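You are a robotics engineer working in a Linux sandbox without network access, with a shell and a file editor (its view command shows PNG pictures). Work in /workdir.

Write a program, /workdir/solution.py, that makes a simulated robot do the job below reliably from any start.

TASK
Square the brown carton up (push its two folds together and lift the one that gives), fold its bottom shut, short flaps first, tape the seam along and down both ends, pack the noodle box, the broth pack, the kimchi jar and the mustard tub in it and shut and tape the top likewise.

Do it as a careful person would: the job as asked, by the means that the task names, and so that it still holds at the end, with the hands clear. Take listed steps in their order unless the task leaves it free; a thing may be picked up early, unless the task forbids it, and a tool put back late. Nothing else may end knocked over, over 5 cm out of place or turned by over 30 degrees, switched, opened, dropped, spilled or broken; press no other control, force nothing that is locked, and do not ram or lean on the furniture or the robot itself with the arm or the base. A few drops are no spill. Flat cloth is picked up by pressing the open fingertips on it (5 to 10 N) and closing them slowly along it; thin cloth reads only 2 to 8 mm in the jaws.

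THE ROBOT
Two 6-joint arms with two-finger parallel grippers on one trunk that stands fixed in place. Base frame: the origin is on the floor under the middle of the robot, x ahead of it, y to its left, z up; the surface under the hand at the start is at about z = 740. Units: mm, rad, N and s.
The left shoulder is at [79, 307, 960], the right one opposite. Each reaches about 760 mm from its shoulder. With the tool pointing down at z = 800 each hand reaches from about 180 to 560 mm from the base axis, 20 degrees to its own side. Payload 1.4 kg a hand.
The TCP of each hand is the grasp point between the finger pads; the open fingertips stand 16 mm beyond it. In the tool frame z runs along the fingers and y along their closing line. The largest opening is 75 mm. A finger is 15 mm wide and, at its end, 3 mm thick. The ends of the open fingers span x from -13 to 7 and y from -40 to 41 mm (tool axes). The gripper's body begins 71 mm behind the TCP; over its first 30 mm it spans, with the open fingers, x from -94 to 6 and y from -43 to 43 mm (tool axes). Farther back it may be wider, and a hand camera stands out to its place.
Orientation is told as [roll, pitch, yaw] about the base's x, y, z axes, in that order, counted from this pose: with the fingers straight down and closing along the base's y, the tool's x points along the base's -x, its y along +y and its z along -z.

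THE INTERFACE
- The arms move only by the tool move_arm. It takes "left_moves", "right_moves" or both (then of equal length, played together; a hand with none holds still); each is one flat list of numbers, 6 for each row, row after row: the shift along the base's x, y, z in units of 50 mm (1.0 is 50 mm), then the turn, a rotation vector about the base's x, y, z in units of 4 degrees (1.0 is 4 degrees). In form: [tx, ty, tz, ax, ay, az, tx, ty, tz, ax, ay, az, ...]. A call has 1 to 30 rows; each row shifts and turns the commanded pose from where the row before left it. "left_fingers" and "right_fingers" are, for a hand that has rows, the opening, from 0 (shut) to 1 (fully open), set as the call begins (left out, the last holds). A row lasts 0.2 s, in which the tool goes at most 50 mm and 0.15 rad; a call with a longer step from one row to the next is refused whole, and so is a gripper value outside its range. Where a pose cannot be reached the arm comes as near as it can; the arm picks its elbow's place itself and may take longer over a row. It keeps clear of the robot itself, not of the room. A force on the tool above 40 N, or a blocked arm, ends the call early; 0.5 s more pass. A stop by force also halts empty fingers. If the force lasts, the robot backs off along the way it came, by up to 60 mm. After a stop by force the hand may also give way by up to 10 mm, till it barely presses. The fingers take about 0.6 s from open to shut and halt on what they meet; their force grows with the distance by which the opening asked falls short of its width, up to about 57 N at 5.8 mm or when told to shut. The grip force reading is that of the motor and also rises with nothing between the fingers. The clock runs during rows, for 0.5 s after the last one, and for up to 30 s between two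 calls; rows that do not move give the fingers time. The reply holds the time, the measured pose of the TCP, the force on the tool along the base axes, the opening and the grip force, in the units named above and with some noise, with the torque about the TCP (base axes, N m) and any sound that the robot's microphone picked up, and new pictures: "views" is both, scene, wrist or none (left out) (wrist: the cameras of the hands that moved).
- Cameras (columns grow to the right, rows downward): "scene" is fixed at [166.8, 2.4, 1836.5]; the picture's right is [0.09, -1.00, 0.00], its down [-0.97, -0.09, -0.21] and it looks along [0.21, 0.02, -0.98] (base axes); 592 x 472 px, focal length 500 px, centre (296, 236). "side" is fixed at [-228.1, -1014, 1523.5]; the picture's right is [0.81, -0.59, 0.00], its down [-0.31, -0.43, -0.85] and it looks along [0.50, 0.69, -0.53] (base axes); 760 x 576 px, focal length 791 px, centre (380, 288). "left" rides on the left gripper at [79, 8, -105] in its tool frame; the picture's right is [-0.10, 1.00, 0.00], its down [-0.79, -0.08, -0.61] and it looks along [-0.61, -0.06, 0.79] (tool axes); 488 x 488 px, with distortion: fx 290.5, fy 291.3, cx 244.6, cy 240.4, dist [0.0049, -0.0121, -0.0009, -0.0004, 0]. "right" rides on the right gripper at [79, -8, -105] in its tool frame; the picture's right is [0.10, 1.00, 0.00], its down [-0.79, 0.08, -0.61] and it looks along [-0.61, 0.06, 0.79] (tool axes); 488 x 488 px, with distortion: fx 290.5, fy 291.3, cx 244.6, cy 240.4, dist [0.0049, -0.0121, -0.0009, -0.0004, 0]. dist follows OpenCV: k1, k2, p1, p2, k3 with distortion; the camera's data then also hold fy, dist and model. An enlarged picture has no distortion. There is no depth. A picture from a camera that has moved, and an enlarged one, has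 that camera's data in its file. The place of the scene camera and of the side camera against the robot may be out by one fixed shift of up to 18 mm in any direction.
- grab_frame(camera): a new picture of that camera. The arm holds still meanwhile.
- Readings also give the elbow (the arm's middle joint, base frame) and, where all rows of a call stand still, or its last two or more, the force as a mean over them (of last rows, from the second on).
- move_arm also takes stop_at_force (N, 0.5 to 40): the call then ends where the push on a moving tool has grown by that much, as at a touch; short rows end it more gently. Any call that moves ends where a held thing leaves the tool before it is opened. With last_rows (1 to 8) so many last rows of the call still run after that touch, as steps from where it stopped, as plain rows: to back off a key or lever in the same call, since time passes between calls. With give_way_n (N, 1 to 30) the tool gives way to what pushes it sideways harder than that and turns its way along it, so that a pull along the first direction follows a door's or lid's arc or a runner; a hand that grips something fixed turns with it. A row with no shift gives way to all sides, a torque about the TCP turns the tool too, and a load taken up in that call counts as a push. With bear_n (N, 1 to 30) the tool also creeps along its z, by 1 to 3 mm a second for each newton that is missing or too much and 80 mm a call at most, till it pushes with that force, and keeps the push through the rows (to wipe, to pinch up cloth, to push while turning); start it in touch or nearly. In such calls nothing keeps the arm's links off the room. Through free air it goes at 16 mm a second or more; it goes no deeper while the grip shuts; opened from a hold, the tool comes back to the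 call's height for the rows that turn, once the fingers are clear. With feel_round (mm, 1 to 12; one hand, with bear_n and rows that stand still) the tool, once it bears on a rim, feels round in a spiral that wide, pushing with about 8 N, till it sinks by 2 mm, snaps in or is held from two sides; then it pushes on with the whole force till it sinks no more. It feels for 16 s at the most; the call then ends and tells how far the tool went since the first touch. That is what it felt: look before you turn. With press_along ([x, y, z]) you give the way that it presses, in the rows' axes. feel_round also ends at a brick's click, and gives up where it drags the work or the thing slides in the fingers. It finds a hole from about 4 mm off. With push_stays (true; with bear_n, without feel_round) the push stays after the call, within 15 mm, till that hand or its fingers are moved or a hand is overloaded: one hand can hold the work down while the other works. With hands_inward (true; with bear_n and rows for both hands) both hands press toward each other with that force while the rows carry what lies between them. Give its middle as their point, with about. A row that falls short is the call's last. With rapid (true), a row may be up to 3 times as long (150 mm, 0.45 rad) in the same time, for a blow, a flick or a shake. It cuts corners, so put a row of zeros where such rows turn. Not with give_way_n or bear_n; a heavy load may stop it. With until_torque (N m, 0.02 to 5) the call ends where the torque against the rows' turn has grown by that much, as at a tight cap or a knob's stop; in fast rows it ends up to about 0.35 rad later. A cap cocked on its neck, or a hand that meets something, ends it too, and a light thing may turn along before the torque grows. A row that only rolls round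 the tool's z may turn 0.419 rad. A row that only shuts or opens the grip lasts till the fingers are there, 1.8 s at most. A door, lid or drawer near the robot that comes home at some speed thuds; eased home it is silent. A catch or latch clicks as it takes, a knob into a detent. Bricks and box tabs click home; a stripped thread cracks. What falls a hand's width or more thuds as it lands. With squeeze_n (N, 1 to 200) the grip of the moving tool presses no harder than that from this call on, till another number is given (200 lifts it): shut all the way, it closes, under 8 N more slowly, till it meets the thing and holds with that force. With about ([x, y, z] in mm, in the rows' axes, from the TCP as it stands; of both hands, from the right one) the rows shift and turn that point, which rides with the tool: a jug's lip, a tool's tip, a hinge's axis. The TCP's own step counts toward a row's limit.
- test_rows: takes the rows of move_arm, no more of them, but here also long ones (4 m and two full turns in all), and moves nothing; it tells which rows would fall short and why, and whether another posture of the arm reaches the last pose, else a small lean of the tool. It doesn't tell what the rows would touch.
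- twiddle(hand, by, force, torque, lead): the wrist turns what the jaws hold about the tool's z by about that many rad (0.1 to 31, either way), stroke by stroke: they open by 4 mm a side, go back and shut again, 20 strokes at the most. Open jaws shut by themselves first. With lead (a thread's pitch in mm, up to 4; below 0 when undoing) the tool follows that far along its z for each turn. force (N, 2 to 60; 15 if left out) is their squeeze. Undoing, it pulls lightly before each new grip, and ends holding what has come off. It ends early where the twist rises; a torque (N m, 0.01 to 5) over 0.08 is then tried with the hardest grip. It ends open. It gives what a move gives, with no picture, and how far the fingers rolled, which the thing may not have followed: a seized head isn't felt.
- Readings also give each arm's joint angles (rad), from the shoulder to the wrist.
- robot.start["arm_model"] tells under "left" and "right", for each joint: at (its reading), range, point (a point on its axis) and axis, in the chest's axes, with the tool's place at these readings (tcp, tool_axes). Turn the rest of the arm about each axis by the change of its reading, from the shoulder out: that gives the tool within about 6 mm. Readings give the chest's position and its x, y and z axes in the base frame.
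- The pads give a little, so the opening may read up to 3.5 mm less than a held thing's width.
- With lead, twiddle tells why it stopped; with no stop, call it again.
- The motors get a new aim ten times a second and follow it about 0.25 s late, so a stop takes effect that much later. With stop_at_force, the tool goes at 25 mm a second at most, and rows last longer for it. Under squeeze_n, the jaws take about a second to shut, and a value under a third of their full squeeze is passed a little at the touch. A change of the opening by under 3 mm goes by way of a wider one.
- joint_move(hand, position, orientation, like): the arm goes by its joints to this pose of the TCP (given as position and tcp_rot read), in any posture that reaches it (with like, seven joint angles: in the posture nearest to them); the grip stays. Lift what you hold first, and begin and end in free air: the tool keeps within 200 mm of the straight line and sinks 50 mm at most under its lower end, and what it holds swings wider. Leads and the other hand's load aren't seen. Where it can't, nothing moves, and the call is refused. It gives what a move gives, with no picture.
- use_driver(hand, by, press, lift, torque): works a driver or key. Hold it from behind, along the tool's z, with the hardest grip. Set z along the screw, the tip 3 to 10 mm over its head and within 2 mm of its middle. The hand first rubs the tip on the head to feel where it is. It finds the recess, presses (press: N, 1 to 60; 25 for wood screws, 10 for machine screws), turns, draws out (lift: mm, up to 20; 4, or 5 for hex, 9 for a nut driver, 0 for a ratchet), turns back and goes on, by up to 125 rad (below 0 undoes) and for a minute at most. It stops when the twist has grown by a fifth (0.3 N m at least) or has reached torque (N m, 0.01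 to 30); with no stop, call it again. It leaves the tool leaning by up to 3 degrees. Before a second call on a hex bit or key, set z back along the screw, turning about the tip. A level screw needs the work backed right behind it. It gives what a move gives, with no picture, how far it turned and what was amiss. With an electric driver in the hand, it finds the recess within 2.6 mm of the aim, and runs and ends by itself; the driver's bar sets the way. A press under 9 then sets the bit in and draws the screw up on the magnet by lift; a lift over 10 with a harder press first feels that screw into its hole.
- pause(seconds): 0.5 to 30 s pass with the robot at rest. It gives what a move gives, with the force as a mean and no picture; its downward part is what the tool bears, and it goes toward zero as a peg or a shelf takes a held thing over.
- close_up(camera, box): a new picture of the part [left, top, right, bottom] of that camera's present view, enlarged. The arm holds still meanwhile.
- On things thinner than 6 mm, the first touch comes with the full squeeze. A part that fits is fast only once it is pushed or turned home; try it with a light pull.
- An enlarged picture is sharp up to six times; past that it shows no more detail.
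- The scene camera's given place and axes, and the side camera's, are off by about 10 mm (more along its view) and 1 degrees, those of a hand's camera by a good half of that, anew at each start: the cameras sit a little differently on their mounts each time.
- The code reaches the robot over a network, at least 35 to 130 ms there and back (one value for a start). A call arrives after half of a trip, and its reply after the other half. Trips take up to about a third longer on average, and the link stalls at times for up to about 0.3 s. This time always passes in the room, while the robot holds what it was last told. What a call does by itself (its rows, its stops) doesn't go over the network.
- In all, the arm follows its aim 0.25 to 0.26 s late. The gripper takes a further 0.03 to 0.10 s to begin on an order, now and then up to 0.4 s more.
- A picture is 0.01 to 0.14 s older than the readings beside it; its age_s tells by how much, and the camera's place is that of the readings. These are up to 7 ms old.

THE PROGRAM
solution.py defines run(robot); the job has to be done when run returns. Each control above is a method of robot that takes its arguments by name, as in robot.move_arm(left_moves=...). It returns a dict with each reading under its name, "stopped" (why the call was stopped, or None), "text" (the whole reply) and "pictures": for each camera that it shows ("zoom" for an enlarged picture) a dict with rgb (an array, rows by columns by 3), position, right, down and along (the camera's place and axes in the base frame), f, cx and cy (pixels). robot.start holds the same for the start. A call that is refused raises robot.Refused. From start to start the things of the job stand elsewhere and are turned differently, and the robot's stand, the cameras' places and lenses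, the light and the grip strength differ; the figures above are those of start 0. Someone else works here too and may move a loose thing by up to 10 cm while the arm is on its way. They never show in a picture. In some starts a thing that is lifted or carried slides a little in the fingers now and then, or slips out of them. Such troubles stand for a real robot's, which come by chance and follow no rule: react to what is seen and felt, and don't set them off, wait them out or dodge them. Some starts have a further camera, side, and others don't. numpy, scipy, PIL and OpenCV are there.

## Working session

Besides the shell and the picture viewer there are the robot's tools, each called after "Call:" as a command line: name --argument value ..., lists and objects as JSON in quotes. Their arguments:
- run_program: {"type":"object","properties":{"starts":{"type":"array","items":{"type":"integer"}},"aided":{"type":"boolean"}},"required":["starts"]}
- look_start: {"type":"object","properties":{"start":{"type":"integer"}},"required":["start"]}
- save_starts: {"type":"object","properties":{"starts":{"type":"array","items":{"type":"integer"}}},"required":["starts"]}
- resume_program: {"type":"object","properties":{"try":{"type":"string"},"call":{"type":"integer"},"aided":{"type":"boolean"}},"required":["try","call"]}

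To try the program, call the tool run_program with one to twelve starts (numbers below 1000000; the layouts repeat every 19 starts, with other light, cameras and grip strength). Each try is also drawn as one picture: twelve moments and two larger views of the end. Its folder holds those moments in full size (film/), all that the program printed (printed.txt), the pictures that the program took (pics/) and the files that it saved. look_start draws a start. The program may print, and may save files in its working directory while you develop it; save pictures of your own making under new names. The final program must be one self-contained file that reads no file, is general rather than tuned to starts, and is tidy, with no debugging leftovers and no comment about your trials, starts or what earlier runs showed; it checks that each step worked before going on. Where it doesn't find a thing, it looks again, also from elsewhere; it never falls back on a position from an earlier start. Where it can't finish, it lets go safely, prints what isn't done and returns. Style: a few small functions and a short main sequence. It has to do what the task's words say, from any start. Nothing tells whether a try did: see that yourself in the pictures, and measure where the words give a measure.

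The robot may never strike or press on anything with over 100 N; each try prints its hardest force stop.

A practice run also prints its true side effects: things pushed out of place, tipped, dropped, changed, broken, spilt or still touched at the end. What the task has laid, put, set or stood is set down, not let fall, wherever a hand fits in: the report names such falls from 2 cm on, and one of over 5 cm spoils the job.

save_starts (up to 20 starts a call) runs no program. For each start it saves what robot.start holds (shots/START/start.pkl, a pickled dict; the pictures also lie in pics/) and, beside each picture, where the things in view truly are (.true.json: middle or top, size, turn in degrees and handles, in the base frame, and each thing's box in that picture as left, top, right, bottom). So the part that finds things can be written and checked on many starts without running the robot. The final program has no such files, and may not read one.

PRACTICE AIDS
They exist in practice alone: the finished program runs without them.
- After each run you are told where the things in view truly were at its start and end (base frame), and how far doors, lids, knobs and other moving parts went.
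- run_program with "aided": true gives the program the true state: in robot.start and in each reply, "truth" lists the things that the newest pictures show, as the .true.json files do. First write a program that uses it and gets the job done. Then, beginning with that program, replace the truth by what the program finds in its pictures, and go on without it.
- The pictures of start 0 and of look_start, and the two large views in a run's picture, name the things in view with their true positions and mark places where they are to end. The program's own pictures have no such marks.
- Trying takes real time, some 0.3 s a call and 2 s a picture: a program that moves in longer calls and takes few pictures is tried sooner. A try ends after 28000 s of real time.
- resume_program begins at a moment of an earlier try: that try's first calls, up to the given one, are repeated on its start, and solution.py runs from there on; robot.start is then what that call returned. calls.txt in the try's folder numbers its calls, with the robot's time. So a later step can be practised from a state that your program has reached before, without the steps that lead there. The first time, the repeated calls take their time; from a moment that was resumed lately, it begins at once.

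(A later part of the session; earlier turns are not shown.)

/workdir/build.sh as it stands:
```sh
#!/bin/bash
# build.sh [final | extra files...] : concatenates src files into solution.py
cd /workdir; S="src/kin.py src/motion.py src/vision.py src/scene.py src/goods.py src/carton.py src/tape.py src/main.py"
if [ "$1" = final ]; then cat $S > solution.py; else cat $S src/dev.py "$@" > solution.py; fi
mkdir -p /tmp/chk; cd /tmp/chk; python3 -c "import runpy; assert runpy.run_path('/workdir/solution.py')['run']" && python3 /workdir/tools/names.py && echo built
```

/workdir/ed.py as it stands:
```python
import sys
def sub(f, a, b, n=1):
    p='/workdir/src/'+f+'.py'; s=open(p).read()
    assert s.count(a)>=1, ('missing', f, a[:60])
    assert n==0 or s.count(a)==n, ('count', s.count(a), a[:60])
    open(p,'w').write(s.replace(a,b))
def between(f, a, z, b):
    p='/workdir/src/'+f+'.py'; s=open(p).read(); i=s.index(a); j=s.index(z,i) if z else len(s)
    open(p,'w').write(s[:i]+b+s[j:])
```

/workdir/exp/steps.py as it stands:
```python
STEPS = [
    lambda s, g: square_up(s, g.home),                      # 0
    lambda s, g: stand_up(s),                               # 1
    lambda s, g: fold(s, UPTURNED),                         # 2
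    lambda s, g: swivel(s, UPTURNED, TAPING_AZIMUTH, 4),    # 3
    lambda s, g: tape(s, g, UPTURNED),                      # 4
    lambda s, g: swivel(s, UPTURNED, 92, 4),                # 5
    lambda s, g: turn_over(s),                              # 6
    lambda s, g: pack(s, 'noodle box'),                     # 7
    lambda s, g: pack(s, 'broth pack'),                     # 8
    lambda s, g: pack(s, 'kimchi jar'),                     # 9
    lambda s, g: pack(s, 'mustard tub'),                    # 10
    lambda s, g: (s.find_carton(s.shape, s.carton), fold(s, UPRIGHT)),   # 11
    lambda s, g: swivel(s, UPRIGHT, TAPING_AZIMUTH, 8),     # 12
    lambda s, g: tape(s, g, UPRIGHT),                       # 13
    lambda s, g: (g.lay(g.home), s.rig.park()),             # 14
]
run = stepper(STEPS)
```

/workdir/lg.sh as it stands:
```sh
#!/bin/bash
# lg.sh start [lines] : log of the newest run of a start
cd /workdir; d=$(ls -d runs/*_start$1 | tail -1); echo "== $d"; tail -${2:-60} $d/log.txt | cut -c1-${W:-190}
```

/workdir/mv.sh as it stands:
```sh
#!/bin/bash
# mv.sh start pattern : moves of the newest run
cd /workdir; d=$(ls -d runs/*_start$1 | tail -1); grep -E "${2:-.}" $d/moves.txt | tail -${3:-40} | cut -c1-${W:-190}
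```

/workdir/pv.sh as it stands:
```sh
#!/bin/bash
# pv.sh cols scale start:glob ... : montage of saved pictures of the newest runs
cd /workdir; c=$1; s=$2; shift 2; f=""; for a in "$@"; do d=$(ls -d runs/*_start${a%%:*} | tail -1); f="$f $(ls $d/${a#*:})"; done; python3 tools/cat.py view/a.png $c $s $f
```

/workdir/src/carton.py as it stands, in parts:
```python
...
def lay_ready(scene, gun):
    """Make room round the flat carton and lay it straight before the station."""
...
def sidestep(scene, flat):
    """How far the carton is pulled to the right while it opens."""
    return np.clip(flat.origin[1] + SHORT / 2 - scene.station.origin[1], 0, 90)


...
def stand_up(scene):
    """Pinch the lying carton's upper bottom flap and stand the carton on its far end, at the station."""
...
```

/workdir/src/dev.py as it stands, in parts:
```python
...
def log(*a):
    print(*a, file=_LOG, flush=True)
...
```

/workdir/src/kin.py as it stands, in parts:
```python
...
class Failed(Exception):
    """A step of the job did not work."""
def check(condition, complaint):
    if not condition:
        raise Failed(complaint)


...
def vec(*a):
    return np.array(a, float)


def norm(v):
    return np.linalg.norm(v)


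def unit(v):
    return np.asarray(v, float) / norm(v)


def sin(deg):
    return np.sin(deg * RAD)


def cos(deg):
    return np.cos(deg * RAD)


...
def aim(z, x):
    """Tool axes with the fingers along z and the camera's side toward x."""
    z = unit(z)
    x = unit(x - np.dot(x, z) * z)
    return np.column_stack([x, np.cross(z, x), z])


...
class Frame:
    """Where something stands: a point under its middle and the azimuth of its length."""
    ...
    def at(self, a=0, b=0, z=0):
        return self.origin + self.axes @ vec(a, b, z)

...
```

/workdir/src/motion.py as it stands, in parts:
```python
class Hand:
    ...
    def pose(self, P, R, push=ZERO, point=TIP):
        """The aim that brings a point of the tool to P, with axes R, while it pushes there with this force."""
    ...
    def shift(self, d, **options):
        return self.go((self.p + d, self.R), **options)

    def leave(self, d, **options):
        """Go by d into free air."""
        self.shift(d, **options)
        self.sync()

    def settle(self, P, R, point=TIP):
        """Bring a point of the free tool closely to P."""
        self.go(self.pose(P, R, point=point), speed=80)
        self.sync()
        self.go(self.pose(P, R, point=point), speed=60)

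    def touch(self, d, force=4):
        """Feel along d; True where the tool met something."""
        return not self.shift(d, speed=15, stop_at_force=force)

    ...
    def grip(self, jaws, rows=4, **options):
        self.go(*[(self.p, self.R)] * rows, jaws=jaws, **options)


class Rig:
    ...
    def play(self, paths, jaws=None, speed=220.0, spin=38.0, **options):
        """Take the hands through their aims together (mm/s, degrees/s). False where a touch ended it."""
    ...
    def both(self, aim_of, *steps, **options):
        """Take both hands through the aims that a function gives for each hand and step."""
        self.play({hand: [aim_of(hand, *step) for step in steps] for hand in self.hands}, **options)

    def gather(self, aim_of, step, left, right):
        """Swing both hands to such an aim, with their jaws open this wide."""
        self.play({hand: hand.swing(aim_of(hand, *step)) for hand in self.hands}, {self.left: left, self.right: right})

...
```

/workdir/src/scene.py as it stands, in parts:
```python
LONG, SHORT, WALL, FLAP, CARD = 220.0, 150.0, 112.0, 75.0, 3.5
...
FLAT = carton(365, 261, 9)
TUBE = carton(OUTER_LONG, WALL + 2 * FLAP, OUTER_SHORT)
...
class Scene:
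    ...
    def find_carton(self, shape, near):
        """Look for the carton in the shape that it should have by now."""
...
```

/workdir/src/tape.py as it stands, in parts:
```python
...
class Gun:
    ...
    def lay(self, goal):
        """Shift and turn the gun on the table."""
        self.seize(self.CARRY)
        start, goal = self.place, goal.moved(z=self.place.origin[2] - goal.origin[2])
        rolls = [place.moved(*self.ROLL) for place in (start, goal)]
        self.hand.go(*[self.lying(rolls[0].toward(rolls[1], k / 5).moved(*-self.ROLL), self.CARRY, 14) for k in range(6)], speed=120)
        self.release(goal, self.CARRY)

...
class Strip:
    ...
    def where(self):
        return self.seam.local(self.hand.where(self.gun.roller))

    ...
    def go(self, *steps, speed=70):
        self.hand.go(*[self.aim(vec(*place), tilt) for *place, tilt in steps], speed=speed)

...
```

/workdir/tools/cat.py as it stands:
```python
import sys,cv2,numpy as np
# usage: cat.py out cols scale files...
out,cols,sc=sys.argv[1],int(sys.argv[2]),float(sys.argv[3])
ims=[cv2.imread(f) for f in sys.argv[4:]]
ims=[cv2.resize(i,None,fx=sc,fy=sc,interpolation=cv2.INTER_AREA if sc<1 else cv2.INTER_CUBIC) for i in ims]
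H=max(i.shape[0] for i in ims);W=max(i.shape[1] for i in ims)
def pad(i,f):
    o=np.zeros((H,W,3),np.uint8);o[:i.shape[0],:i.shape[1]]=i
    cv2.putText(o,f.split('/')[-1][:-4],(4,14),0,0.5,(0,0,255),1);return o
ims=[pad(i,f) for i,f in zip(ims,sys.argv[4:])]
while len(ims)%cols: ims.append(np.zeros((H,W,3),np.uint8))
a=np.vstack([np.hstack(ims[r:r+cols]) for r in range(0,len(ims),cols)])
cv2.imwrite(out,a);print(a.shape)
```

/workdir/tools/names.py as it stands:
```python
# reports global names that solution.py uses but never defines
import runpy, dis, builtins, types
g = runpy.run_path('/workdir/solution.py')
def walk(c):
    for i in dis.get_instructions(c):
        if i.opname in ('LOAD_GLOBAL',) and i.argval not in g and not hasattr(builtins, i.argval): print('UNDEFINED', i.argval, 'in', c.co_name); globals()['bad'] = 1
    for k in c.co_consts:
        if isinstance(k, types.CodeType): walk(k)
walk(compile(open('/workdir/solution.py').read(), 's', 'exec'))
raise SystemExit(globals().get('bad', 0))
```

Call:
run_program --starts '[6,17]' --aided true

```text
start 6: the program ran to its end; ended at 858 s after 416 calls; force stops 0; side effects: none; picture: runs/066_start6/film.png
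truly, at the start (base frame, mm): brown carton middle [396.0, -35.0, 742.0], turned -90.0 degrees; noodle box middle [411.0, 259.0, 757.0], turned -8.0 degrees; brown carton inside top [346.0, -35.0, 818.0], turned -90.0 degrees; broth pack middle [429.0, 158.0, 772.0], turned -113.0 degrees; kimchi jar middle [604.0, 205.0, 770.0], turned -64.0 degrees; mustard tub middle [568.0, 332.0, 760.0], turned -113.0 degrees; brown carton front bottom flap middle [302.0, -35.0, 742.0], turned to 0.0 degrees (shut 90.0, open 0.0); brown carton left bottom flap middle [306.0, 0.0, 748.0], turned to 0.0 degrees (shut 90.0, open 0.0); brown carton back bottom flap middle [301.0, -185.0, 751.0], turned to 0.0 degrees (shut 90.0, open 0.0); brown carton left wall middle [396.0, 0.0, 748.0], turned to 2.0 degrees (shut 90.0, open 0.0); brown carton right bottom flap middle [305.0, -220.0, 744.0], turned to -0.0 degrees (shut 90.0, open 0.0); brown carton back wall middle [395.0, -185.0, 751.0], turned to 178.0 degrees (shut 90.0, open 0.0); splash pan middle [375.0, 410.0, 749.0], turned -78.0 degrees; brown carton right wall middle [395.0, -221.0, 744.0], turned to 2.0 degrees (shut 90.0, open 0.0); brown carton left top flap middle [486.0, -1.0, 748.0], turned to 0.0 degrees (shut 90.0, open 0.0); brown carton front top flap middle [490.0, -36.0, 742.0], turned to 0.0 degrees (shut 90.0, open 0.0)
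truly, at the end (base frame, mm): brown carton middle [440.0, -56.0, 797.0], turned -38.0 degrees; brown carton inside top [393.0, -116.0, 748.0], turned -38.0 degrees; broth pack middle [397.0, -104.0, 813.0], turned -128.0 degrees; kimchi jar middle [361.0, -152.0, 773.0], turned -177.0 degrees; mustard tub middle [359.0, -153.0, 823.0], turned -3.0 degrees; kimchi pot middle [165.0, -745.0, 763.0], turned -90.0 degrees; tie ring middle [358.0, 585.0, 746.0], turned -45.0 degrees; pickled radish pot middle [255.0, -745.0, 763.0], turned -90.0 degrees; splash pan middle [375.0, 410.0, 749.0], turned -78.0 degrees; bean sprout pot middle [345.0, -745.0, 763.0], turned -90.0 degrees; black bean pot middle [165.0, -835.0, 763.0], turned -90.0 degrees; seaweed pot middle [255.0, -835.0, 763.0], turned -90.0 degrees; spinach pot middle [345.0, -835.0, 763.0], turned -90.0 degrees; brown carton back wall middle [346.0, -177.0, 797.0], turned to 90.2 degrees (shut 90.0, open 0.0)
truly, parts that move: brown carton front bottom flap turns from 90 (shut) to 0 (open) degrees: 0 at the start, -1.4 to 90.3 on the way, 90 at the end; brown carton left bottom flap turns from 90 (shut) to 0 (open) degrees: 0 at the start, 0 to 138 on the way, 89.7 at the end; brown carton back bottom flap turns from 90 (shut) to 0 (open) degrees: 0 at the start, -27.6 to 90.3 on the way, 90 at the end; brown carton left wall turns from 90 (shut) to 0 (open) degrees: 2 at the start, 2 to 135 on the way, 89.8 at the end; brown carton right bottom flap turns from 90 (shut) to 0 (open) degrees: -0 at the start, -0 to 142.6 on the way, 89.7 at the end; brown carton back wall turns from 90 (shut) to 0 (open) degrees: 178 at the start, 45 to 178 on the way, 90.2 at the end; brown carton right wall turns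 from 90 (shut) to 0 (open) degrees: 2 at the start, 2 to 135 on the way, 89.8 at the end; brown carton left top flap turns from 90 (shut) to 0 (open) degrees: 0 at the start, -1.1 to 139 on the way, 90 at the end

start 17: the program ran to its end; ended at 121 s after 58 calls; force stops 0; side effects: carton is still touched; carton left is still touched; picture: runs/066_start17/film.png
truly, at the start (base frame, mm): brown carton middle [261.0, -154.0, 742.0], turned -74.0 degrees; noodle box middle [337.0, 89.0, 757.0], turned 82.0 degrees; brown carton inside top [213.0, -168.0, 818.0], turned -74.0 degrees; broth pack middle [252.0, 158.0, 772.0], turned -115.0 degrees; kimchi jar middle [449.0, 85.0, 770.0], turned -114.0 degrees; mustard tub middle [420.0, 224.0, 760.0], turned 29.0 degrees; brown carton back wall middle [302.0, -298.0, 751.0], turned to 178.0 degrees (shut 90.0, open 0.0); brown carton back top flap middle [392.0, -272.0, 751.0], turned to 0.0 degrees (shut 90.0, open 0.0); brown carton front top flap middle [351.0, -128.0, 742.0], turned to 0.0 degrees (shut 90.0, open 0.0); brown carton left wall middle [251.0, -120.0, 748.0], turned to 2.0 degrees (shut 90.0, open 0.0); brown carton left top flap middle [337.0, -96.0, 748.0], turned to 0.0 degrees (shut 90.0, open 0.0); brown carton back bottom flap middle [212.0, -324.0, 751.0], turned to 0.0 degrees (shut 90.0, open 0.0); brown carton front bottom flap middle [171.0, -180.0, 742.0], turned to 0.0 degrees (shut 90.0, open 0.0); brown carton left bottom flap middle [165.0, -145.0, 748.0], turned to 0.0 degrees (shut 90.0, open 0.0); red tape gun middle [366.0, -462.0, 769.0], turned -1.0 degrees; splash pan middle [275.0, 310.0, 749.0], turned -78.0 degrees
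truly, at the end (base frame, mm): brown carton middle [398.0, -79.0, 742.0], turned -90.0 degrees; noodle box middle [498.0, 257.0, 757.0], turned 95.0 degrees; brown carton inside top [349.0, -79.0, 818.0], turned -90.0 degrees; broth pack middle [252.0, 158.0, 772.0], turned -115.0 degrees; kimchi jar middle [414.0, 302.0, 770.0], turned -113.0 degrees; mustard tub middle [420.0, 224.0, 760.0], turned 29.0 degrees; brown carton right wall middle [398.0, -264.0, 744.0], turned to 2.0 degrees (shut 90.0, open 0.0); brown carton back wall middle [398.0, -229.0, 751.0], turned to 178.0 degrees (shut 90.0, open 0.0); brown carton left wall middle [398.0, -44.0, 748.0], turned to 2.0 degrees (shut 90.0, open 0.0); brown carton right bottom flap middle [308.0, -264.0, 744.0], turned to -0.0 degrees (shut 90.0, open 0.0); brown carton back bottom flap middle [304.0, -229.0, 751.0], turned to 0.0 degrees (shut 90.0, open 0.0); brown carton left bottom flap middle [308.0, -44.0, 748.0], turned to 0.0 degrees (shut 90.0, open 0.0); brown carton left top flap middle [488.0, -44.0, 748.0], turned to 0.4 degrees (shut 90.0, open 0.0); brown carton back top flap middle [492.0, -229.0, 751.0], turned to 0.0 degrees (shut 90.0, open 0.0); brown carton front bottom flap middle [304.0, -79.0, 742.0], turned to 0.0 degrees (shut 90.0, open 0.0); brown carton front top flap middle [492.0, -79.0, 742.0], turned to 0.0 degrees (shut 90.0, open 0.0)
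truly, parts that move: brown carton back wall turns from 90 (shut) to 0 (open) degrees: 178 at the start, 178 to 178 on the way, 178 at the end; brown carton back top flap turns from 90 (shut) to 0 (open) degrees: 0 at the start, 0 to 0 on the way, 0 at the end; brown carton front top flap turns from 90 (shut) to 0 (open) degrees: 0 at the start, 0 to 0 on the way, 0 at the end; brown carton left wall turns from 90 (shut) to 0 (open) degrees: 2 at the start, 2 to 2 on the way, 2 at the end; brown carton left top flap turns from 90 (shut) to 0 (open) degrees: 0 at the start, 0 to 0.4 on the way, 0.4 at the end; brown carton back bottom flap turns from 90 (shut) to 0 (open) degrees: 0 at the start, 0 to 0 on the way, 0 at the end; brown carton front bottom flap turns from 90 (shut) to 0 (open) degrees: 0 at the start, 0 to 0 on the way, 0 at the end; brown carton left bottom flap turns from 90 (shut) to 0 (open) degrees: 0 at the start, 0 to 0 on the way, 0 at the end
```

```bash
cd /workdir; for s in 6 17; do ./lg.sh $s 26; done; ./pv.sh 2 0.8 6:*fail* 17:*fail*
```

```text
== runs/066_start6
724#332 seize ([50  0 27],R) -> None F(484,-500,740|57) w21.8
734#334 take F(402,-110,856|143) -> None F(484,-500,740|57) w21.8
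745#337 hold_both_flaps l F(402,-110,856|143) -> None 
749#340 bear r [ 291 -174  838] R [2 2 0] [172  35  66] 6 -> [ 299 -163  835] 
753#344 bear r [ 387 -247  838] R [2 2 0] [172  35  66] 6 -> [ 390 -233  837] 
754#345 line_up  -> None F(400,-113,856|142)
759#348 bear r [ 507 -195  804] R [-2  2  0] [172  35  66] 6 -> [ 486 -178  803] 
764#354 up_first_end  -> 3 F(387,-103,856|142)
768#356 bear r [ 471 -168  870] R [ 0  0 -3] [172  35  66] 6 -> [ 468 -165  868] 
772#360 along_top -106 -73 -> 1 F(387,-103,856|142)
785#370 along_top -57 55 -> 6 F(387,-103,856|142)
792#375 along_top 68 106 -> 3 F(387,-103,856|142)
796#377 bear r [291 -31 825] R [ 1 -1  0] [172  35  66] 4 -> [289 -25 824] 
802#384 down_last_end  -> 3 F(387,-103,847|142)
805#387 cut  -> True F(387,-103,847|142)
831#398 put_down F(387,-103,847|142) -> None F(484,-500,740|57) w59.9
834#400 find_carton F(402,-110,740|143) -> F(403,-111,740|143) sup0.78 
834#400 tape 115.50 -> None 
835#401 ======== SAVED step 14
840#403   wrist red tape F(482,-496,735|57) true ([483.0, -495.0, 769.0], 60.0, 0)
842#405   wrist red tape F(483,-494,734|57) true ([483.0, -495.0, 769.0], 60.0, 0)
844#407   wrist red tape F(483,-495,732|57) true ([483.0, -495.0, 769.0], 60.0, 0)
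847#409 seize ([25  0 27],R) -> None F(483,-495,734|57) w21.8
854#414 lay F(403,-398,740|-4) -> None F(403,-398,734|-4) w59.9
858#416 ======== SAVED step 15
real time 1218
== runs/066_start17
 27#15 find_carton F(282,-227,740|106) -> F(282,-226,740|106) sup0.73 
 27#15 plan_move noodle box -> ((0.00,[ 0  0 15],R),F(500,255,740|97)) 
 34#17   wrist noodle b F(335,95,732|84) true ([337.0, 89.0, 757.0], 82.0, 0)
 36#19   wrist noodle b F(338,94,733|84) true ([337.0, 89.0, 757.0], 82.0, 0)
 41#21 pick_up l noodle box (0.00,[ 0  0 15],R) 875 -> 732.54 w48.8 mount[ 4  0 -2]
 48#24 let_go l 26 -> None [499 256 747]
 50#26 plan_move kimchi jar -> ((0.00,[ 0  0 41],R),F(410,300,740|0)) 
 58#28   wrist kimchi j F(443,89,742|-0) true ([449.0, 85.0, 770.0], -114.0, 0)
 59#30   wrist kimchi j F(446,90,738|0) true ([449.0, 85.0, 770.0], -114.0, 0)
 64#32 pick_up l kimchi jar (0.00,[ 0  0 41],R) 875 -> 737.53 w53.3 mount[ 3  1 -2]
 71#35 let_go l 26 -> None [410 300 778]
 76#39 find_carton F(282,-226,740|106) -> F(282,-226,740|106) sup0.72 
 94#45 drag F(282,-226,740|106) F(395,-160,740|90) -> None 
 99#47 find_carton F(395,-160,740|90) -> F(400,-161,740|91) sup0.96 
121#57 square_up F(282,-485,740|-4) FAILED Failed the right hand slipped off the fold
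  File "solution.py", line 1326, in g
    try: r = f(*a, **k)
             ~^^^^^^^^^
  File "solution.py", line 899, in square_up
    check(norm(pressed - fold) < 32, 'the right hand slipped off the fold')
    ~~~~~^^^^^^^^^^^^^^^^^^^^^^^^^^^^^^^^^^^^^^^^^^^^^^^^^^^^^^^^^^^^^^^^^^
  File "solution.py", line 25, in check
    raise Failed(complaint)
<run_path>.Failed: the right hand slipped off the fold

real time 169
(566, 1420, 3)ls: cannot access 'runs/066_start6/*fail*': No such file or directory
```

View /workdir/runs/066_start6/film.png

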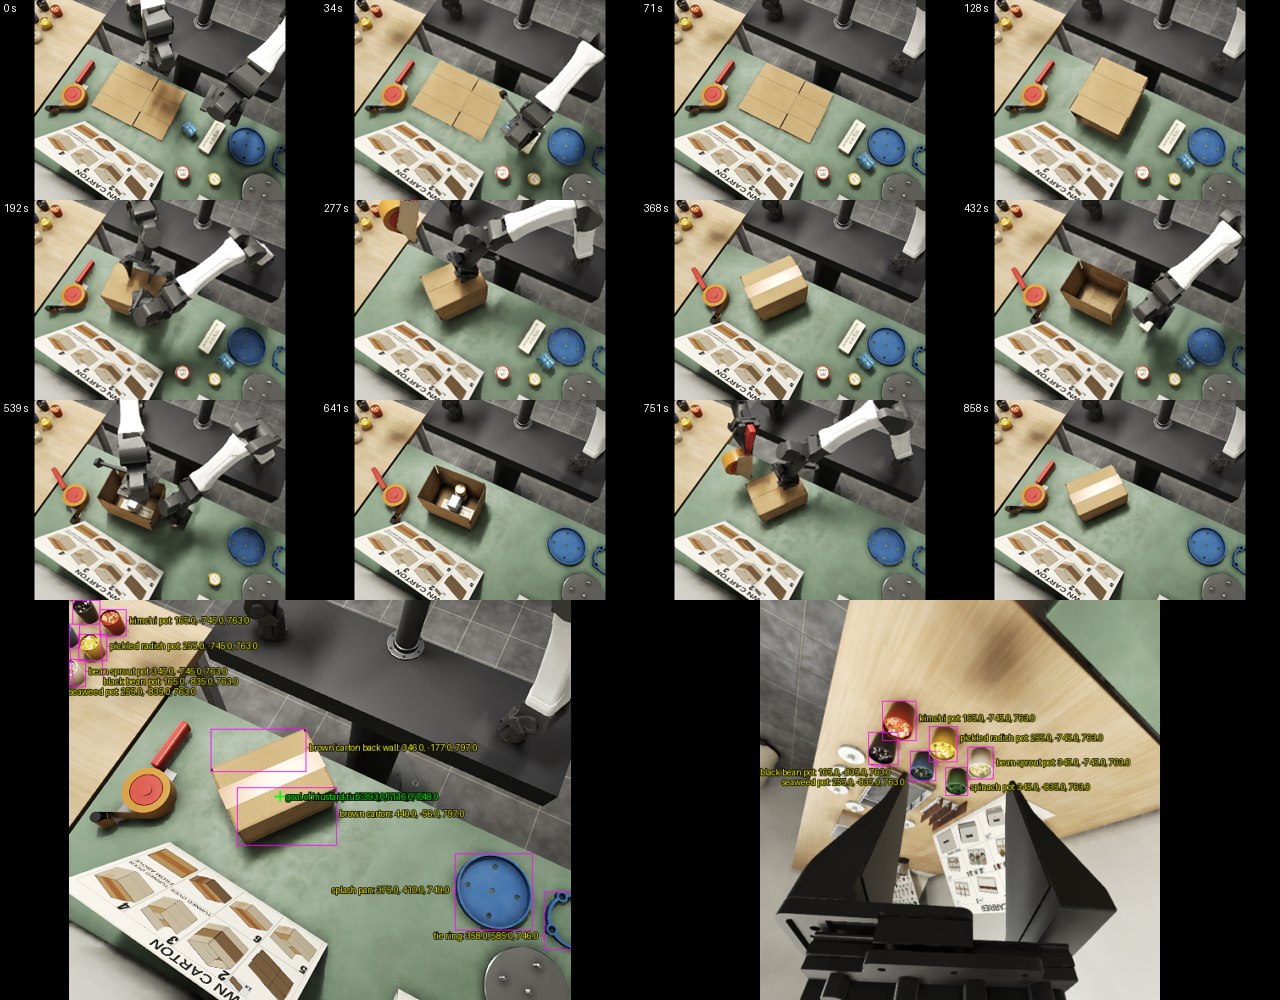

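```bash
cd /workdir && cp -r src old/src_066; grep -v -E "bear|wrist red" runs/066_start6/log.txt | cut -c1-170 | head -88 | tail -80; ./mv.sh 17 . 9
```

```text
 35#18   wrist broth pa F(431,163,728|69) true ([429.0, 158.0, 772.0], -113.0, 0)
 41#20 pick_up l broth pack (0.00,[ 0  0 45],R) 875 -> 730.00 w40.3 mount[-6 -3 14]
 48#23 let_go l 26 -> None [486 346 776]
 52#27 find_carton F(404,-107,740|90) -> F(404,-107,740|90) sup1.00 
 67#33 drag F(404,-107,740|90) F(400,-73,740|90) -> None 
 71#35 find_carton F(400,-73,740|90) -> F(398,-73,740|90) sup0.99 
128#58 find_carton F(401,-83,740|90) -> F(407,-44,740|91) sup0.67 
128#58 square_up F(403,-398,740|-4) -> None 
130#59 ======== SAVED step 1
153#68 find_carton F(400,-108,740|90) -> F(411,-101,740|91) sup0.80 rW=83
153#68 stand_up  -> None 
154#69 ======== SAVED step 2
176#73 fold_short_flaps F(411,-101,927|91) -> None 
181#75 find_carton F(411,-101,740|91) -> F(414,-98,740|96) sup0.85 rW=88 rB=86
199#80 fold_long_flaps F(414,-98,927|96) -> None 
204#82 find_carton F(414,-98,740|96) -> F(419,-98,740|98) sup0.77 rW=90 rB=87
205#83 ======== SAVED step 3
224#91 find_carton F(400,-108,740|141) -> F(402,-112,740|144) sup0.76 fB=50
224#91 swivel 187.00 141 4 -> None 
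225#92 ======== SAVED step 4
236#100 seize ([25  0 27],R) -> None F(404,-398,734|-4) w21.8
243#105 lay F(487,-492,740|58) -> None F(487,-492,734|58) w59.9
256#113 seize ([50  0 27],R) -> None F(487,-498,741|57) w21.8
266#115 take F(402,-112,927|144) -> None F(487,-498,741|57) w21.8
277#118 hold_both_flaps l F(402,-112,927|144) -> None 
286#126 line_up  -> None F(398,-119,927|143)
296#135 up_first_end  -> 3 F(384,-109,927|143)
304#141 along_top -106 -73 -> 2 F(384,-109,927|143)
317#151 along_top -57 55 -> 6 F(384,-109,927|143)
324#156 along_top 68 106 -> 3 F(384,-109,927|143)
334#165 down_last_end  -> 3 F(384,-109,921|143)
339#169 cut  -> True F(384,-109,921|143)
364#180 put_down F(384,-109,921|143) -> None F(487,-498,741|57) w59.9
368#182 find_carton F(402,-112,740|144) -> F(401,-114,740|144) sup0.75 fB=90
368#182 tape 187.00 -> None 
369#183 ======== SAVED step 5
388#191 find_carton F(400,-108,740|92) -> F(403,-106,740|88) sup0.76 rW=90 rB=90
388#191 swivel 187.00 92 4 -> None 
390#192 ======== SAVED step 6
410#200 find_carton F(400,-108,740|90) -> F(418,-102,740|91) sup0.80 rW=90
410#200 turn_over  -> None 
411#201 ======== SAVED step 7
411#201 plan_move noodle box -> ((0.00,[ 0  0 15],R),F(365,150,740|-8)) 
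416#203   wrist noodle b F(410,260,728|-6) true ([411.0, 259.0, 757.0], -8.0, 0)
418#205   wrist noodle b F(412,260,729|-6) true ([411.0, 259.0, 757.0], -8.0, 0)
423#207 pick_up l noodle box (0.00,[ 0  0 15],R) 875 -> 730.00 w48.1 mount[-5 -4 14]
429#210 let_go l 26 -> None [366 150 748]
445#216   wrist noodle b F(360,147,735|-13) true ([364.0, 147.0, 757.0], -10.0, 0)
447#218   wrist noodle b F(360,146,734|-13) true ([364.0, 147.0, 757.0], -10.0, 0)
452#220 pick_up r noodle box (0.00,[ 0  0 15],R) 965.50 -> 734.43 w48.1 mount[0 2 9]
465#224 let_go r 55 -> None [450 -88 773]
468#225 pack noodle box -> None 
469#226 ======== SAVED step 8
469#226 plan_move broth pack -> ((0.00,[ 0  0 45],R),F(380,135,740|78)) 
474#228   wrist broth pa F(479,345,731|67) true ([483.0, 346.0, 772.0], -115.0, 0)
476#230   wrist broth pa F(483,348,728|67) true ([483.0, 346.0, 772.0], -115.0, 0)
482#232 pick_up l broth pack (0.00,[ 0  0 45],R) 875 -> 730.00 w40.3 mount[-5 -3 14]
488#235 let_go l 26 -> None [380 134 775]
498#240   wrist broth pa F(373,129,731|74) true ([378.0, 131.0, 772.0], -103.0, 0)
500#242   wrist broth pa F(373,128,727|73) true ([378.0, 131.0, 772.0], -103.0, 0)
504#244 pick_up r broth pack (0.00,[ 0  0 45],R) 965.50 -> 730.00 w55.9 mount[-0  2 12]
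517#248 let_go r 55 -> None [ 441 -100  813]
520#249 pack broth pack -> None 
521#250 ======== SAVED step 9
521#250 plan_move kimchi jar -> ((2.00,[ 0  0 37],R),F(425,90,740|-0)) 
529#252   wrist kimchi j F(607,208,728|-0) true ([604.0, 205.0, 770.0], -64.0, 0)
530#254   wrist kimchi j F(605,207,720|-0) true ([604.0, 205.0, 770.0], -64.0, 0)
535#256 pick_up l kimchi jar (2.00,[ 0  0 37],R) 875 -> 730.00 w52.5 mount[ 2 -4 19]
543#259 let_go l 26 -> None [423  90 767]
553#264   wrist kimchi j F(419,84,738|-0) true ([421.0, 86.0, 770.0], -65.0, 0)
555#266   wrist kimchi j F(419,82,734|-0) true ([421.0, 86.0, 770.0], -65.0, 0)
559#268 pick_up r kimchi jar (0.00,[ 0  0 41],R) 965.50 -> 734.25 w53.3 mount[ 0  2 11]
577#273 let_go r 55 -> None [ 383 -101  795]
580#274 pack kimchi jar -> None 
581#275 ======== SAVED step 10
581#275 plan_move mustard tub -> ((0.00,[ 0  0 21],R),F(380,135,740|-0)) 
589#277   wrist mustard  F(564,332,733|-0) true ([568.0, 332.0, 760.0], -113.0, 0)
591#279   wrist mustard  F(569,334,731|-1) true ([568.0, 332.0, 760.0], -113.0, 0)
596#281 pick_up l mustard tub (0.00,[ 0  0 21],R) 875 -> 731.21 w44.8 mount[-5 -3 12]
603#284 let_go l 26 -> None [379 134 755]
106#49 square_up l tip[396  39 764] F[-1  0  1] w3 | r tip[ 402 -364  767] F[ 0 -0  1] w0 
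108#50 shift r tip[ 402 -360  748] F[-1  0  0] w0 stopped in row 8 (right hand): the force on the tool changed by as much as was asked; the 
109#51 shift r tip[ 403 -361  768] F[ 0 -0 -1] w0 
111#52 shift l tip[395  38 741] F[-0  0  1] w3 stopped in row 10 (left hand): the force on the tool changed by as much as was asked; the 
114#53 grip l tip[395  38 740] F[-5  8 16] w3 
115#54 settle r tip[ 402 -360  758] F[ 1 -0  0] w0 
116#55 settle r tip[ 402 -359  756] F[-1  0  1] w0 
118#56 shift r tip[ 402 -343  755] F[0 0 0] w0 stopped in row 9 (right hand): the force on the tool changed by as much as was asked; the 
121#57 square_up r tip[ 382 -271  792] F[ 0 -1 -0] w0 
```

```bash
cd /workdir && python3 - <<'E'
from ed import *
between('carton', "def square_up(scene, gun):", "def stand_up(scene):", '''def opening(hand, fold, R, side, deg, squeeze, down=0, ahead=0):
    """The aim that holds the carton's right fold, which lay at fold, opened by an angle."""
    P = fold + SHORT * ((cos(2) - cos(deg)) * side + (sin(deg) - sin(2)) * Z)
    diagonal = unit((LONG + SHORT * cos(deg)) * side - SHORT * sin(deg) * Z)
    return hand.pose(P, R, squeeze * diagonal - down * Z + ahead * side)


def pry(hand, table, R, side):
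    """Push the right fold and lift it till it gives: too low it stays shut, too high the finger slips over it.
    Gives where the fold lay."""
    low, high = 3.6, 12.0
    for _ in range(5):
        height = (low + high) / 2
        hand.settle(table + height * Z, R)
        check(hand.touch(70 * side, 3), 'the right hand did not meet the fold')
        fold = hand.where()
        hand.go(hand.pose(fold, R, 22 * side), speed=40)
        pressed, advance = hand.where(), np.inf
        if norm(pressed - fold) < 32:
            hand.go(*[opening(hand, fold, R, side, deg, 22) for deg in (4, 7, 12, 20)], speed=20)
            advance = (hand.where() - pressed) @ side
        if 5.5 < advance < 25:
            return fold
        table = vec(*(fold - 14 * side)[:2], table[2])
        if advance > 5.5:
            high = height
            hand.go(hand.pose(hand.where() + 20 * Z, R), hand.pose(table + 45 * Z, R), speed=100)
        else:
            low = height
            hand.go(hand.pose(fold, R, 10 * side), hand.pose(fold - 14 * side, R), speed=40)
    raise Failed('neither fold would give')


def square_up(scene, gun):
    """The left hand stands as a post at one fold; the right one pushes the other fold against it and lifts it."""
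    flat, rig = lay_ready(scene, gun), scene.rig
    left, right, side = rig.left, rig.right, flat.along
    axes = {hand: aim(-0.3 * flat.across - 0.38 * hand.sign * side - 0.85 * Z, flat.across) for hand in rig.hands}

    def beside(hand, height):
        return hand.pose(flat.at(hand.sign * (FLAT.size[0] / 2 + 17), 0, height), axes[hand])

    def opened(*how):
        return opening(right, fold, axes[right], side, *how)

    rig.gather(beside, [150], 4, 0)
    rig.both(beside, [24])
    check(right.touch(-45 * Z), 'the right hand did not meet the table')
    table = right.where()
    right.leave(20 * Z)
    check(left.touch(-45 * Z), 'the left hand did not meet the table')
    left.grip(None, rows=10, bear_n=15, push_stays=True)
    fold = pry(right, table, axes[right], side)
    right.go(*[opened(deg, np.interp(deg, (20, 40), (18, 7))) for deg in range(25, 71, 5)], speed=60)
    left.leave(20 * Z)
    step = -sidestep(scene, flat) * side
    rig.play({hand: [(hand.p + step, hand.R)] for hand in rig.hands}, speed=60)
    fold = fold + step
    right.go(*[opened(deg, 5, (deg - 70) * 0.4) for deg in range(75, 91, 5)], speed=60)
    left.leave(25 * side + 40 * Z)
    left.shift(100 * side + 120 * Z)
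    right.go(*[opened(deg, 0, np.interp(deg, (90, 140), (8, 4)), np.interp(deg, (90, 140), (2.5, 0))) for deg in range(95, 146, 5)], speed=60)
    rig.robot.pause(seconds=8)
    right.go(*[opened(deg, 0, np.interp(deg, (90, 135), (0, 5))) for deg in range(140, 89, -5)], speed=60)
    right.leave(60 * Z - 30 * side)
    scene.find_carton(TUBE, Frame(*(fold + (SHORT + LONG / 2) * side)[:2], flat.azimuth))


''')
E
sed -i 's/square_up(s, g.home)/persist(s, square_up, g.home)/; s/swivel(s, /persist(s, swivel, /; s/pack(s, /persist(s, pack, /' exp/steps.py
cat > sum.sh <<'E'
#!/bin/bash
# sum.sh RUN : one line or so per start
cd /workdir; for d in $(ls -d runs/$1_start* | sort -t t -k3 -n); do n=${d##*start}; echo "$n (L$((n%19))) $(grep -o 'SAVED step.*' $d/log.txt | tail -1) $(tail -1 $d/log.txt) sim $(grep -o '^ *[0-9]*#[0-9]*' $d/log.txt | tail -1)"; grep -E "FAILED" $d/log.txt | awk '{k=$0; sub(/^[^F]*FAILED/,"",k); sub(/.*FAILED/,"",k); if (k!=p) print "     " $0; p=k}' | cut -c1-${W:-200}; done
E
chmod +x sum.sh; ./build.sh exp/steps.py
```

```text
built
```

Call:
run_program --starts '[19,20,21,22,23,24,27,28,30,31,36,37]' --aided true

```text
start 19: the program ran to its end; ended at 368 s after 180 calls; force stops 0; side effects: carton back bottom is still touched; tape gun is still touched; picture: runs/067_start19/film.png
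truly, at the start (base frame, mm): brown carton middle [448.0, -195.0, 742.0], turned -107.0 degrees; noodle box middle [392.0, 62.0, 757.0], turned -1.0 degrees; brown carton inside top [400.0, -180.0, 818.0], turned -107.0 degrees; broth pack middle [307.0, -72.0, 772.0], turned 24.0 degrees; kimchi jar middle [460.0, -22.0, 770.0], turned -100.0 degrees; mustard tub middle [569.0, -18.0, 760.0], turned 170.0 degrees; tie ring middle [358.0, 385.0, 746.0], turned -45.0 degrees; brown carton back bottom flap middle [314.0, -310.0, 751.0], turned to 0.0 degrees (shut 90.0, open 0.0); brown carton front bottom flap middle [358.0, -167.0, 742.0], turned to 0.0 degrees (shut 90.0, open 0.0); brown carton left bottom flap middle [372.0, -135.0, 748.0], turned to 0.0 degrees (shut 90.0, open 0.0); brown carton right bottom flap middle [307.0, -345.0, 744.0], turned to -0.0 degrees (shut 90.0, open 0.0); brown carton back wall middle [403.0, -338.0, 751.0], turned to 178.0 degrees (shut 90.0, open 0.0); brown carton left wall middle [458.0, -162.0, 748.0], turned to 2.0 degrees (shut 90.0, open 0.0); brown carton right wall middle [393.0, -372.0, 744.0], turned to 2.0 degrees (shut 90.0, open 0.0); splash pan middle [375.0, 210.0, 749.0], turned -78.0 degrees; brown carton back top flap middle [493.0, -366.0, 751.0], turned to 0.0 degrees (shut 90.0, open 0.0)
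truly, at the end (base frame, mm): brown carton middle [344.0, -265.0, 870.0], turned -42.0 degrees; noodle box middle [392.0, 62.0, 757.0], turned -1.0 degrees; brown carton inside top [395.0, -207.0, 919.0], turned -42.0 degrees; broth pack middle [499.0, 70.0, 772.0], turned 71.0 degrees; kimchi jar middle [500.0, 153.0, 770.0], turned -100.0 degrees; mustard tub middle [572.0, -16.0, 760.0], turned 166.0 degrees; brown carton back bottom flap middle [426.0, -183.0, 925.0], turned to 90.3 degrees (shut 90.0, open 0.0); red tape gun middle [275.0, -61.0, 983.0], turned -42.0 degrees; brown carton back wall middle [451.0, -154.0, 869.0], turned to 92.5 degrees (shut 90.0, open 0.0); brown carton right bottom flap middle [454.0, -257.0, 921.0], turned to 90.0 degrees (shut 90.0, open 0.0); brown carton left bottom flap middle [342.0, -162.0, 921.0], turned to 90.0 degrees (shut 90.0, open 0.0); brown carton front bottom flap middle [370.0, -236.0, 925.0], turned to 90.2 degrees (shut 90.0, open 0.0); brown carton right wall middle [481.0, -284.0, 870.0], turned to 87.5 degrees (shut 90.0, open 0.0); brown carton back top flap middle [457.0, -147.0, 777.0], turned to -14.2 degrees (shut 90.0, open 0.0); brown carton left wall middle [314.0, -135.0, 870.0], turned to 87.5 degrees (shut 90.0, open 0.0); brown carton right top flap middle [480.0, -284.0, 780.0], turned to 1.2 degrees (shut 90.0, open 0.0)
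truly, parts that move: brown carton back bottom flap turns from 90 (shut) to 0 (open) degrees: 0 at the start, -31.2 to 90.3 on the way, 90.3 at the end; brown carton front bottom flap turns from 90 (shut) to 0 (open) degrees: 0 at the start, -1.5 to 90.3 on the way, 90.2 at the end; brown carton left bottom flap turns from 90 (shut) to 0 (open) degrees: 0 at the start, 0 to 149.5 on the way, 90 at the end; brown carton right bottom flap turns from 90 (shut) to 0 (open) degrees: -0 at the start, -0 to 142.9 on the way, 90 at the end; brown carton back wall turns from 90 (shut) to 0 (open) degrees: 178 at the start, 45 to 178 on the way, 92.5 at the end; brown carton left wall turns from 90 (shut) to 0 (open) degrees: 2 at the start, 2 to 135.1 on the way, 87.5 at the end; brown carton right wall turns from 90 (shut) to 0 (open) degrees: 2 at the start, 2 to 135.1 on the way, 87.5 at the end; brown carton back top flap turns from 90 (shut) to 0 (open) degrees: 0 at the start, -14.2 to 1.1 on the way, -14.2 at the end

start 20: the program ran to its end; ended at 187 s after 89 calls; force stops 0; side effects: none; picture: runs/067_start20/film.png
truly, at the start (base frame, mm): brown carton middle [354.0, -78.0, 742.0], turned -73.0 degrees; noodle box middle [334.0, 205.0, 757.0], turned 17.0 degrees; brown carton inside top [307.0, -93.0, 818.0], turned -73.0 degrees; broth pack middle [284.0, 83.0, 772.0], turned -2.0 degrees; kimchi jar middle [368.0, 98.0, 770.0], turned 83.0 degrees; mustard tub middle [506.0, 127.0, 760.0], turned 123.0 degrees; brown carton front bottom flap middle [265.0, -107.0, 742.0], turned to 0.0 degrees (shut 90.0, open 0.0); brown carton left bottom flap middle [258.0, -72.0, 748.0], turned to 0.0 degrees (shut 90.0, open 0.0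); brown carton back bottom flap middle [310.0, -250.0, 751.0], turned to 0.0 degrees (shut 90.0, open 0.0); brown carton left wall middle [344.0, -45.0, 748.0], turned to 2.0 degrees (shut 90.0, open 0.0); brown carton back wall middle [399.0, -221.0, 751.0], turned to 178.0 degrees (shut 90.0, open 0.0); brown carton right bottom flap middle [324.0, -282.0, 744.0], turned to -0.0 degrees (shut 90.0, open 0.0); brown carton right wall middle [410.0, -255.0, 744.0], turned to 2.0 degrees (shut 90.0, open 0.0); splash pan middle [325.0, 360.0, 749.0], turned -78.0 degrees; brown carton left top flap middle [430.0, -18.0, 748.0], turned to 0.0 degrees (shut 90.0, open 0.0); brown carton front top flap middle [444.0, -50.0, 742.0], turned to 0.0 degrees (shut 90.0, open 0.0)
truly, at the end (base frame, mm): brown carton middle [317.0, -10.0, 742.0], turned -85.0 degrees; noodle box middle [334.0, 205.0, 757.0], turned 17.0 degrees; brown carton inside top [268.0, -14.0, 819.0], turned -85.0 degrees; broth pack middle [469.0, 347.0, 772.0], turned -3.0 degrees; kimchi jar middle [456.0, 272.0, 770.0], turned 83.0 degrees; mustard tub middle [471.0, 181.0, 760.0], turned 124.0 degrees; brown carton back top flap middle [424.0, -151.0, 752.0], turned to -1.1 degrees (shut 90.0, open 0.0); brown carton back wall middle [331.0, -159.0, 751.0], turned to 178.0 degrees (shut 90.0, open 0.0); brown carton right top flap middle [423.0, -186.0, 745.0], turned to 1.0 degrees (shut 90.0, open 0.0); brown carton right wall middle [334.0, -194.0, 744.0], turned to 2.0 degrees (shut 90.0, open 0.0); brown carton back bottom flap middle [237.0, -167.0, 751.0], turned to 0.5 degrees (shut 90.0, open 0.0); brown carton right bottom flap middle [244.0, -202.0, 745.0], turned to -0.0 degrees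 (shut 90.0, open 0.0); brown carton front top flap middle [411.0, -1.0, 742.0], turned to 0.2 degrees (shut 90.0, open 0.0); brown carton left top flap middle [404.0, 33.0, 748.0], turned to 0.1 degrees (shut 90.0, open 0.0); brown carton left wall middle [314.0, 25.0, 748.0], turned to 2.0 degrees (shut 90.0, open 0.0); brown carton front bottom flap middle [224.0, -18.0, 742.0], turned to -0.3 degrees (shut 90.0, open 0.0)
truly, parts that move: brown carton front bottom flap turns from 90 (shut) to 0 (open) degrees: 0 at the start, -0.3 to 0 on the way, -0.3 at the end; brown carton left bottom flap turns from 90 (shut) to 0 (open) degrees: 0 at the start, 0 to 0.7 on the way, 0.7 at the end; brown carton back bottom flap turns from 90 (shut) to 0 (open) degrees: 0 at the start, 0 to 0.6 on the way, 0.5 at the end; brown carton left wall turns from 90 (shut) to 0 (open) degrees: 2 at the start, 2 to 2.2 on the way, 2 at the end; brown carton back wall turns from 90 (shut) to 0 (open) degrees: 178 at the start, 177.8 to 178 on the way, 178 at the end; brown carton right bottom flap turns from 90 (shut) to 0 (open) degrees: -0 at the start, -0.2 to -0 on the way, -0 at the end; brown carton right wall turns from 90 (shut) to 0 (open) degrees: 2 at the start, 2 to 2.2 on the way, 2 at the end; brown carton left top flap turns from 90 (shut) to 0 (open) degrees: 0 at the start, 0 to 0.1 on the way, 0.1 at the end

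start 21: the program ran to its end; ended at 202 s after 113 calls; force stops 0; side effects: none; picture: runs/067_start21/film.png
truly, at the start (base frame, mm): brown carton middle [384.0, -237.0, 742.0], turned -85.0 degrees; noodle box middle [444.0, 47.0, 757.0], turned 0.0 degrees; brown carton inside top [335.0, -241.0, 818.0], turned -85.0 degrees; broth pack middle [268.0, -35.0, 772.0], turned -41.0 degrees; kimchi jar middle [452.0, -50.0, 770.0], turned -175.0 degrees; mustard tub middle [586.0, 57.0, 760.0], turned -150.0 degrees; tie ring middle [308.0, 385.0, 746.0], turned -45.0 degrees; brown carton back bottom flap middle [303.0, -394.0, 751.0], turned to 0.0 degrees (shut 90.0, open 0.0); brown carton back wall middle [397.0, -386.0, 751.0], turned to 178.0 degrees (shut 90.0, open 0.0); brown carton right bottom flap middle [310.0, -429.0, 744.0], turned to -0.0 degrees (shut 90.0, open 0.0); brown carton front bottom flap middle [291.0, -244.0, 742.0], turned to 0.0 degrees (shut 90.0, open 0.0); brown carton left bottom flap middle [292.0, -209.0, 748.0], turned to 0.0 degrees (shut 90.0, open 0.0); brown carton right wall middle [400.0, -421.0, 744.0], turned to 2.0 degrees (shut 90.0, open 0.0); brown carton left wall middle [381.0, -202.0, 748.0], turned to 2.0 degrees (shut 90.0, open 0.0); splash pan middle [325.0, 210.0, 749.0], turned -78.0 degrees; brown carton back top flap middle [490.0, -378.0, 751.0], turned to 0.0 degrees (shut 90.0, open 0.0)
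truly, at the end (base frame, mm): brown carton middle [384.0, -237.0, 742.0], turned -85.0 degrees; noodle box middle [485.0, 132.0, 757.0], turned 15.0 degrees; brown carton inside top [335.0, -241.0, 818.0], turned -85.0 degrees; broth pack middle [485.0, 209.0, 772.0], turned 4.0 degrees; kimchi jar middle [452.0, -50.0, 770.0], turned -175.0 degrees; mustard tub middle [586.0, 57.0, 760.0], turned -150.0 degrees; brown carton right bottom flap middle [310.0, -429.0, 744.0], turned to -0.0 degrees (shut 90.0, open 0.0); brown carton back bottom flap middle [303.0, -394.0, 751.0], turned to 0.0 degrees (shut 90.0, open 0.0); tie ring middle [308.0, 385.0, 746.0], turned -45.0 degrees; brown carton right wall middle [400.0, -421.0, 744.0], turned to 2.0 degrees (shut 90.0, open 0.0); brown carton back wall middle [397.0, -386.0, 751.0], turned to 178.0 degrees (shut 90.0, open 0.0); red tape gun middle [468.0, -575.0, 769.0], turned 0.0 degrees; brown carton front bottom flap middle [291.0, -244.0, 742.0], turned to 0.0 degrees (shut 90.0, open 0.0); brown carton right top flap middle [489.0, -414.0, 744.0], turned to -0.0 degrees (shut 90.0, open 0.0); brown carton left bottom flap middle [292.0, -209.0, 748.0], turned to 0.0 degrees (shut 90.0, open 0.0); brown carton back top flap middle [490.0, -378.0, 751.0], turned to 0.0 degrees (shut 90.0, open 0.0)
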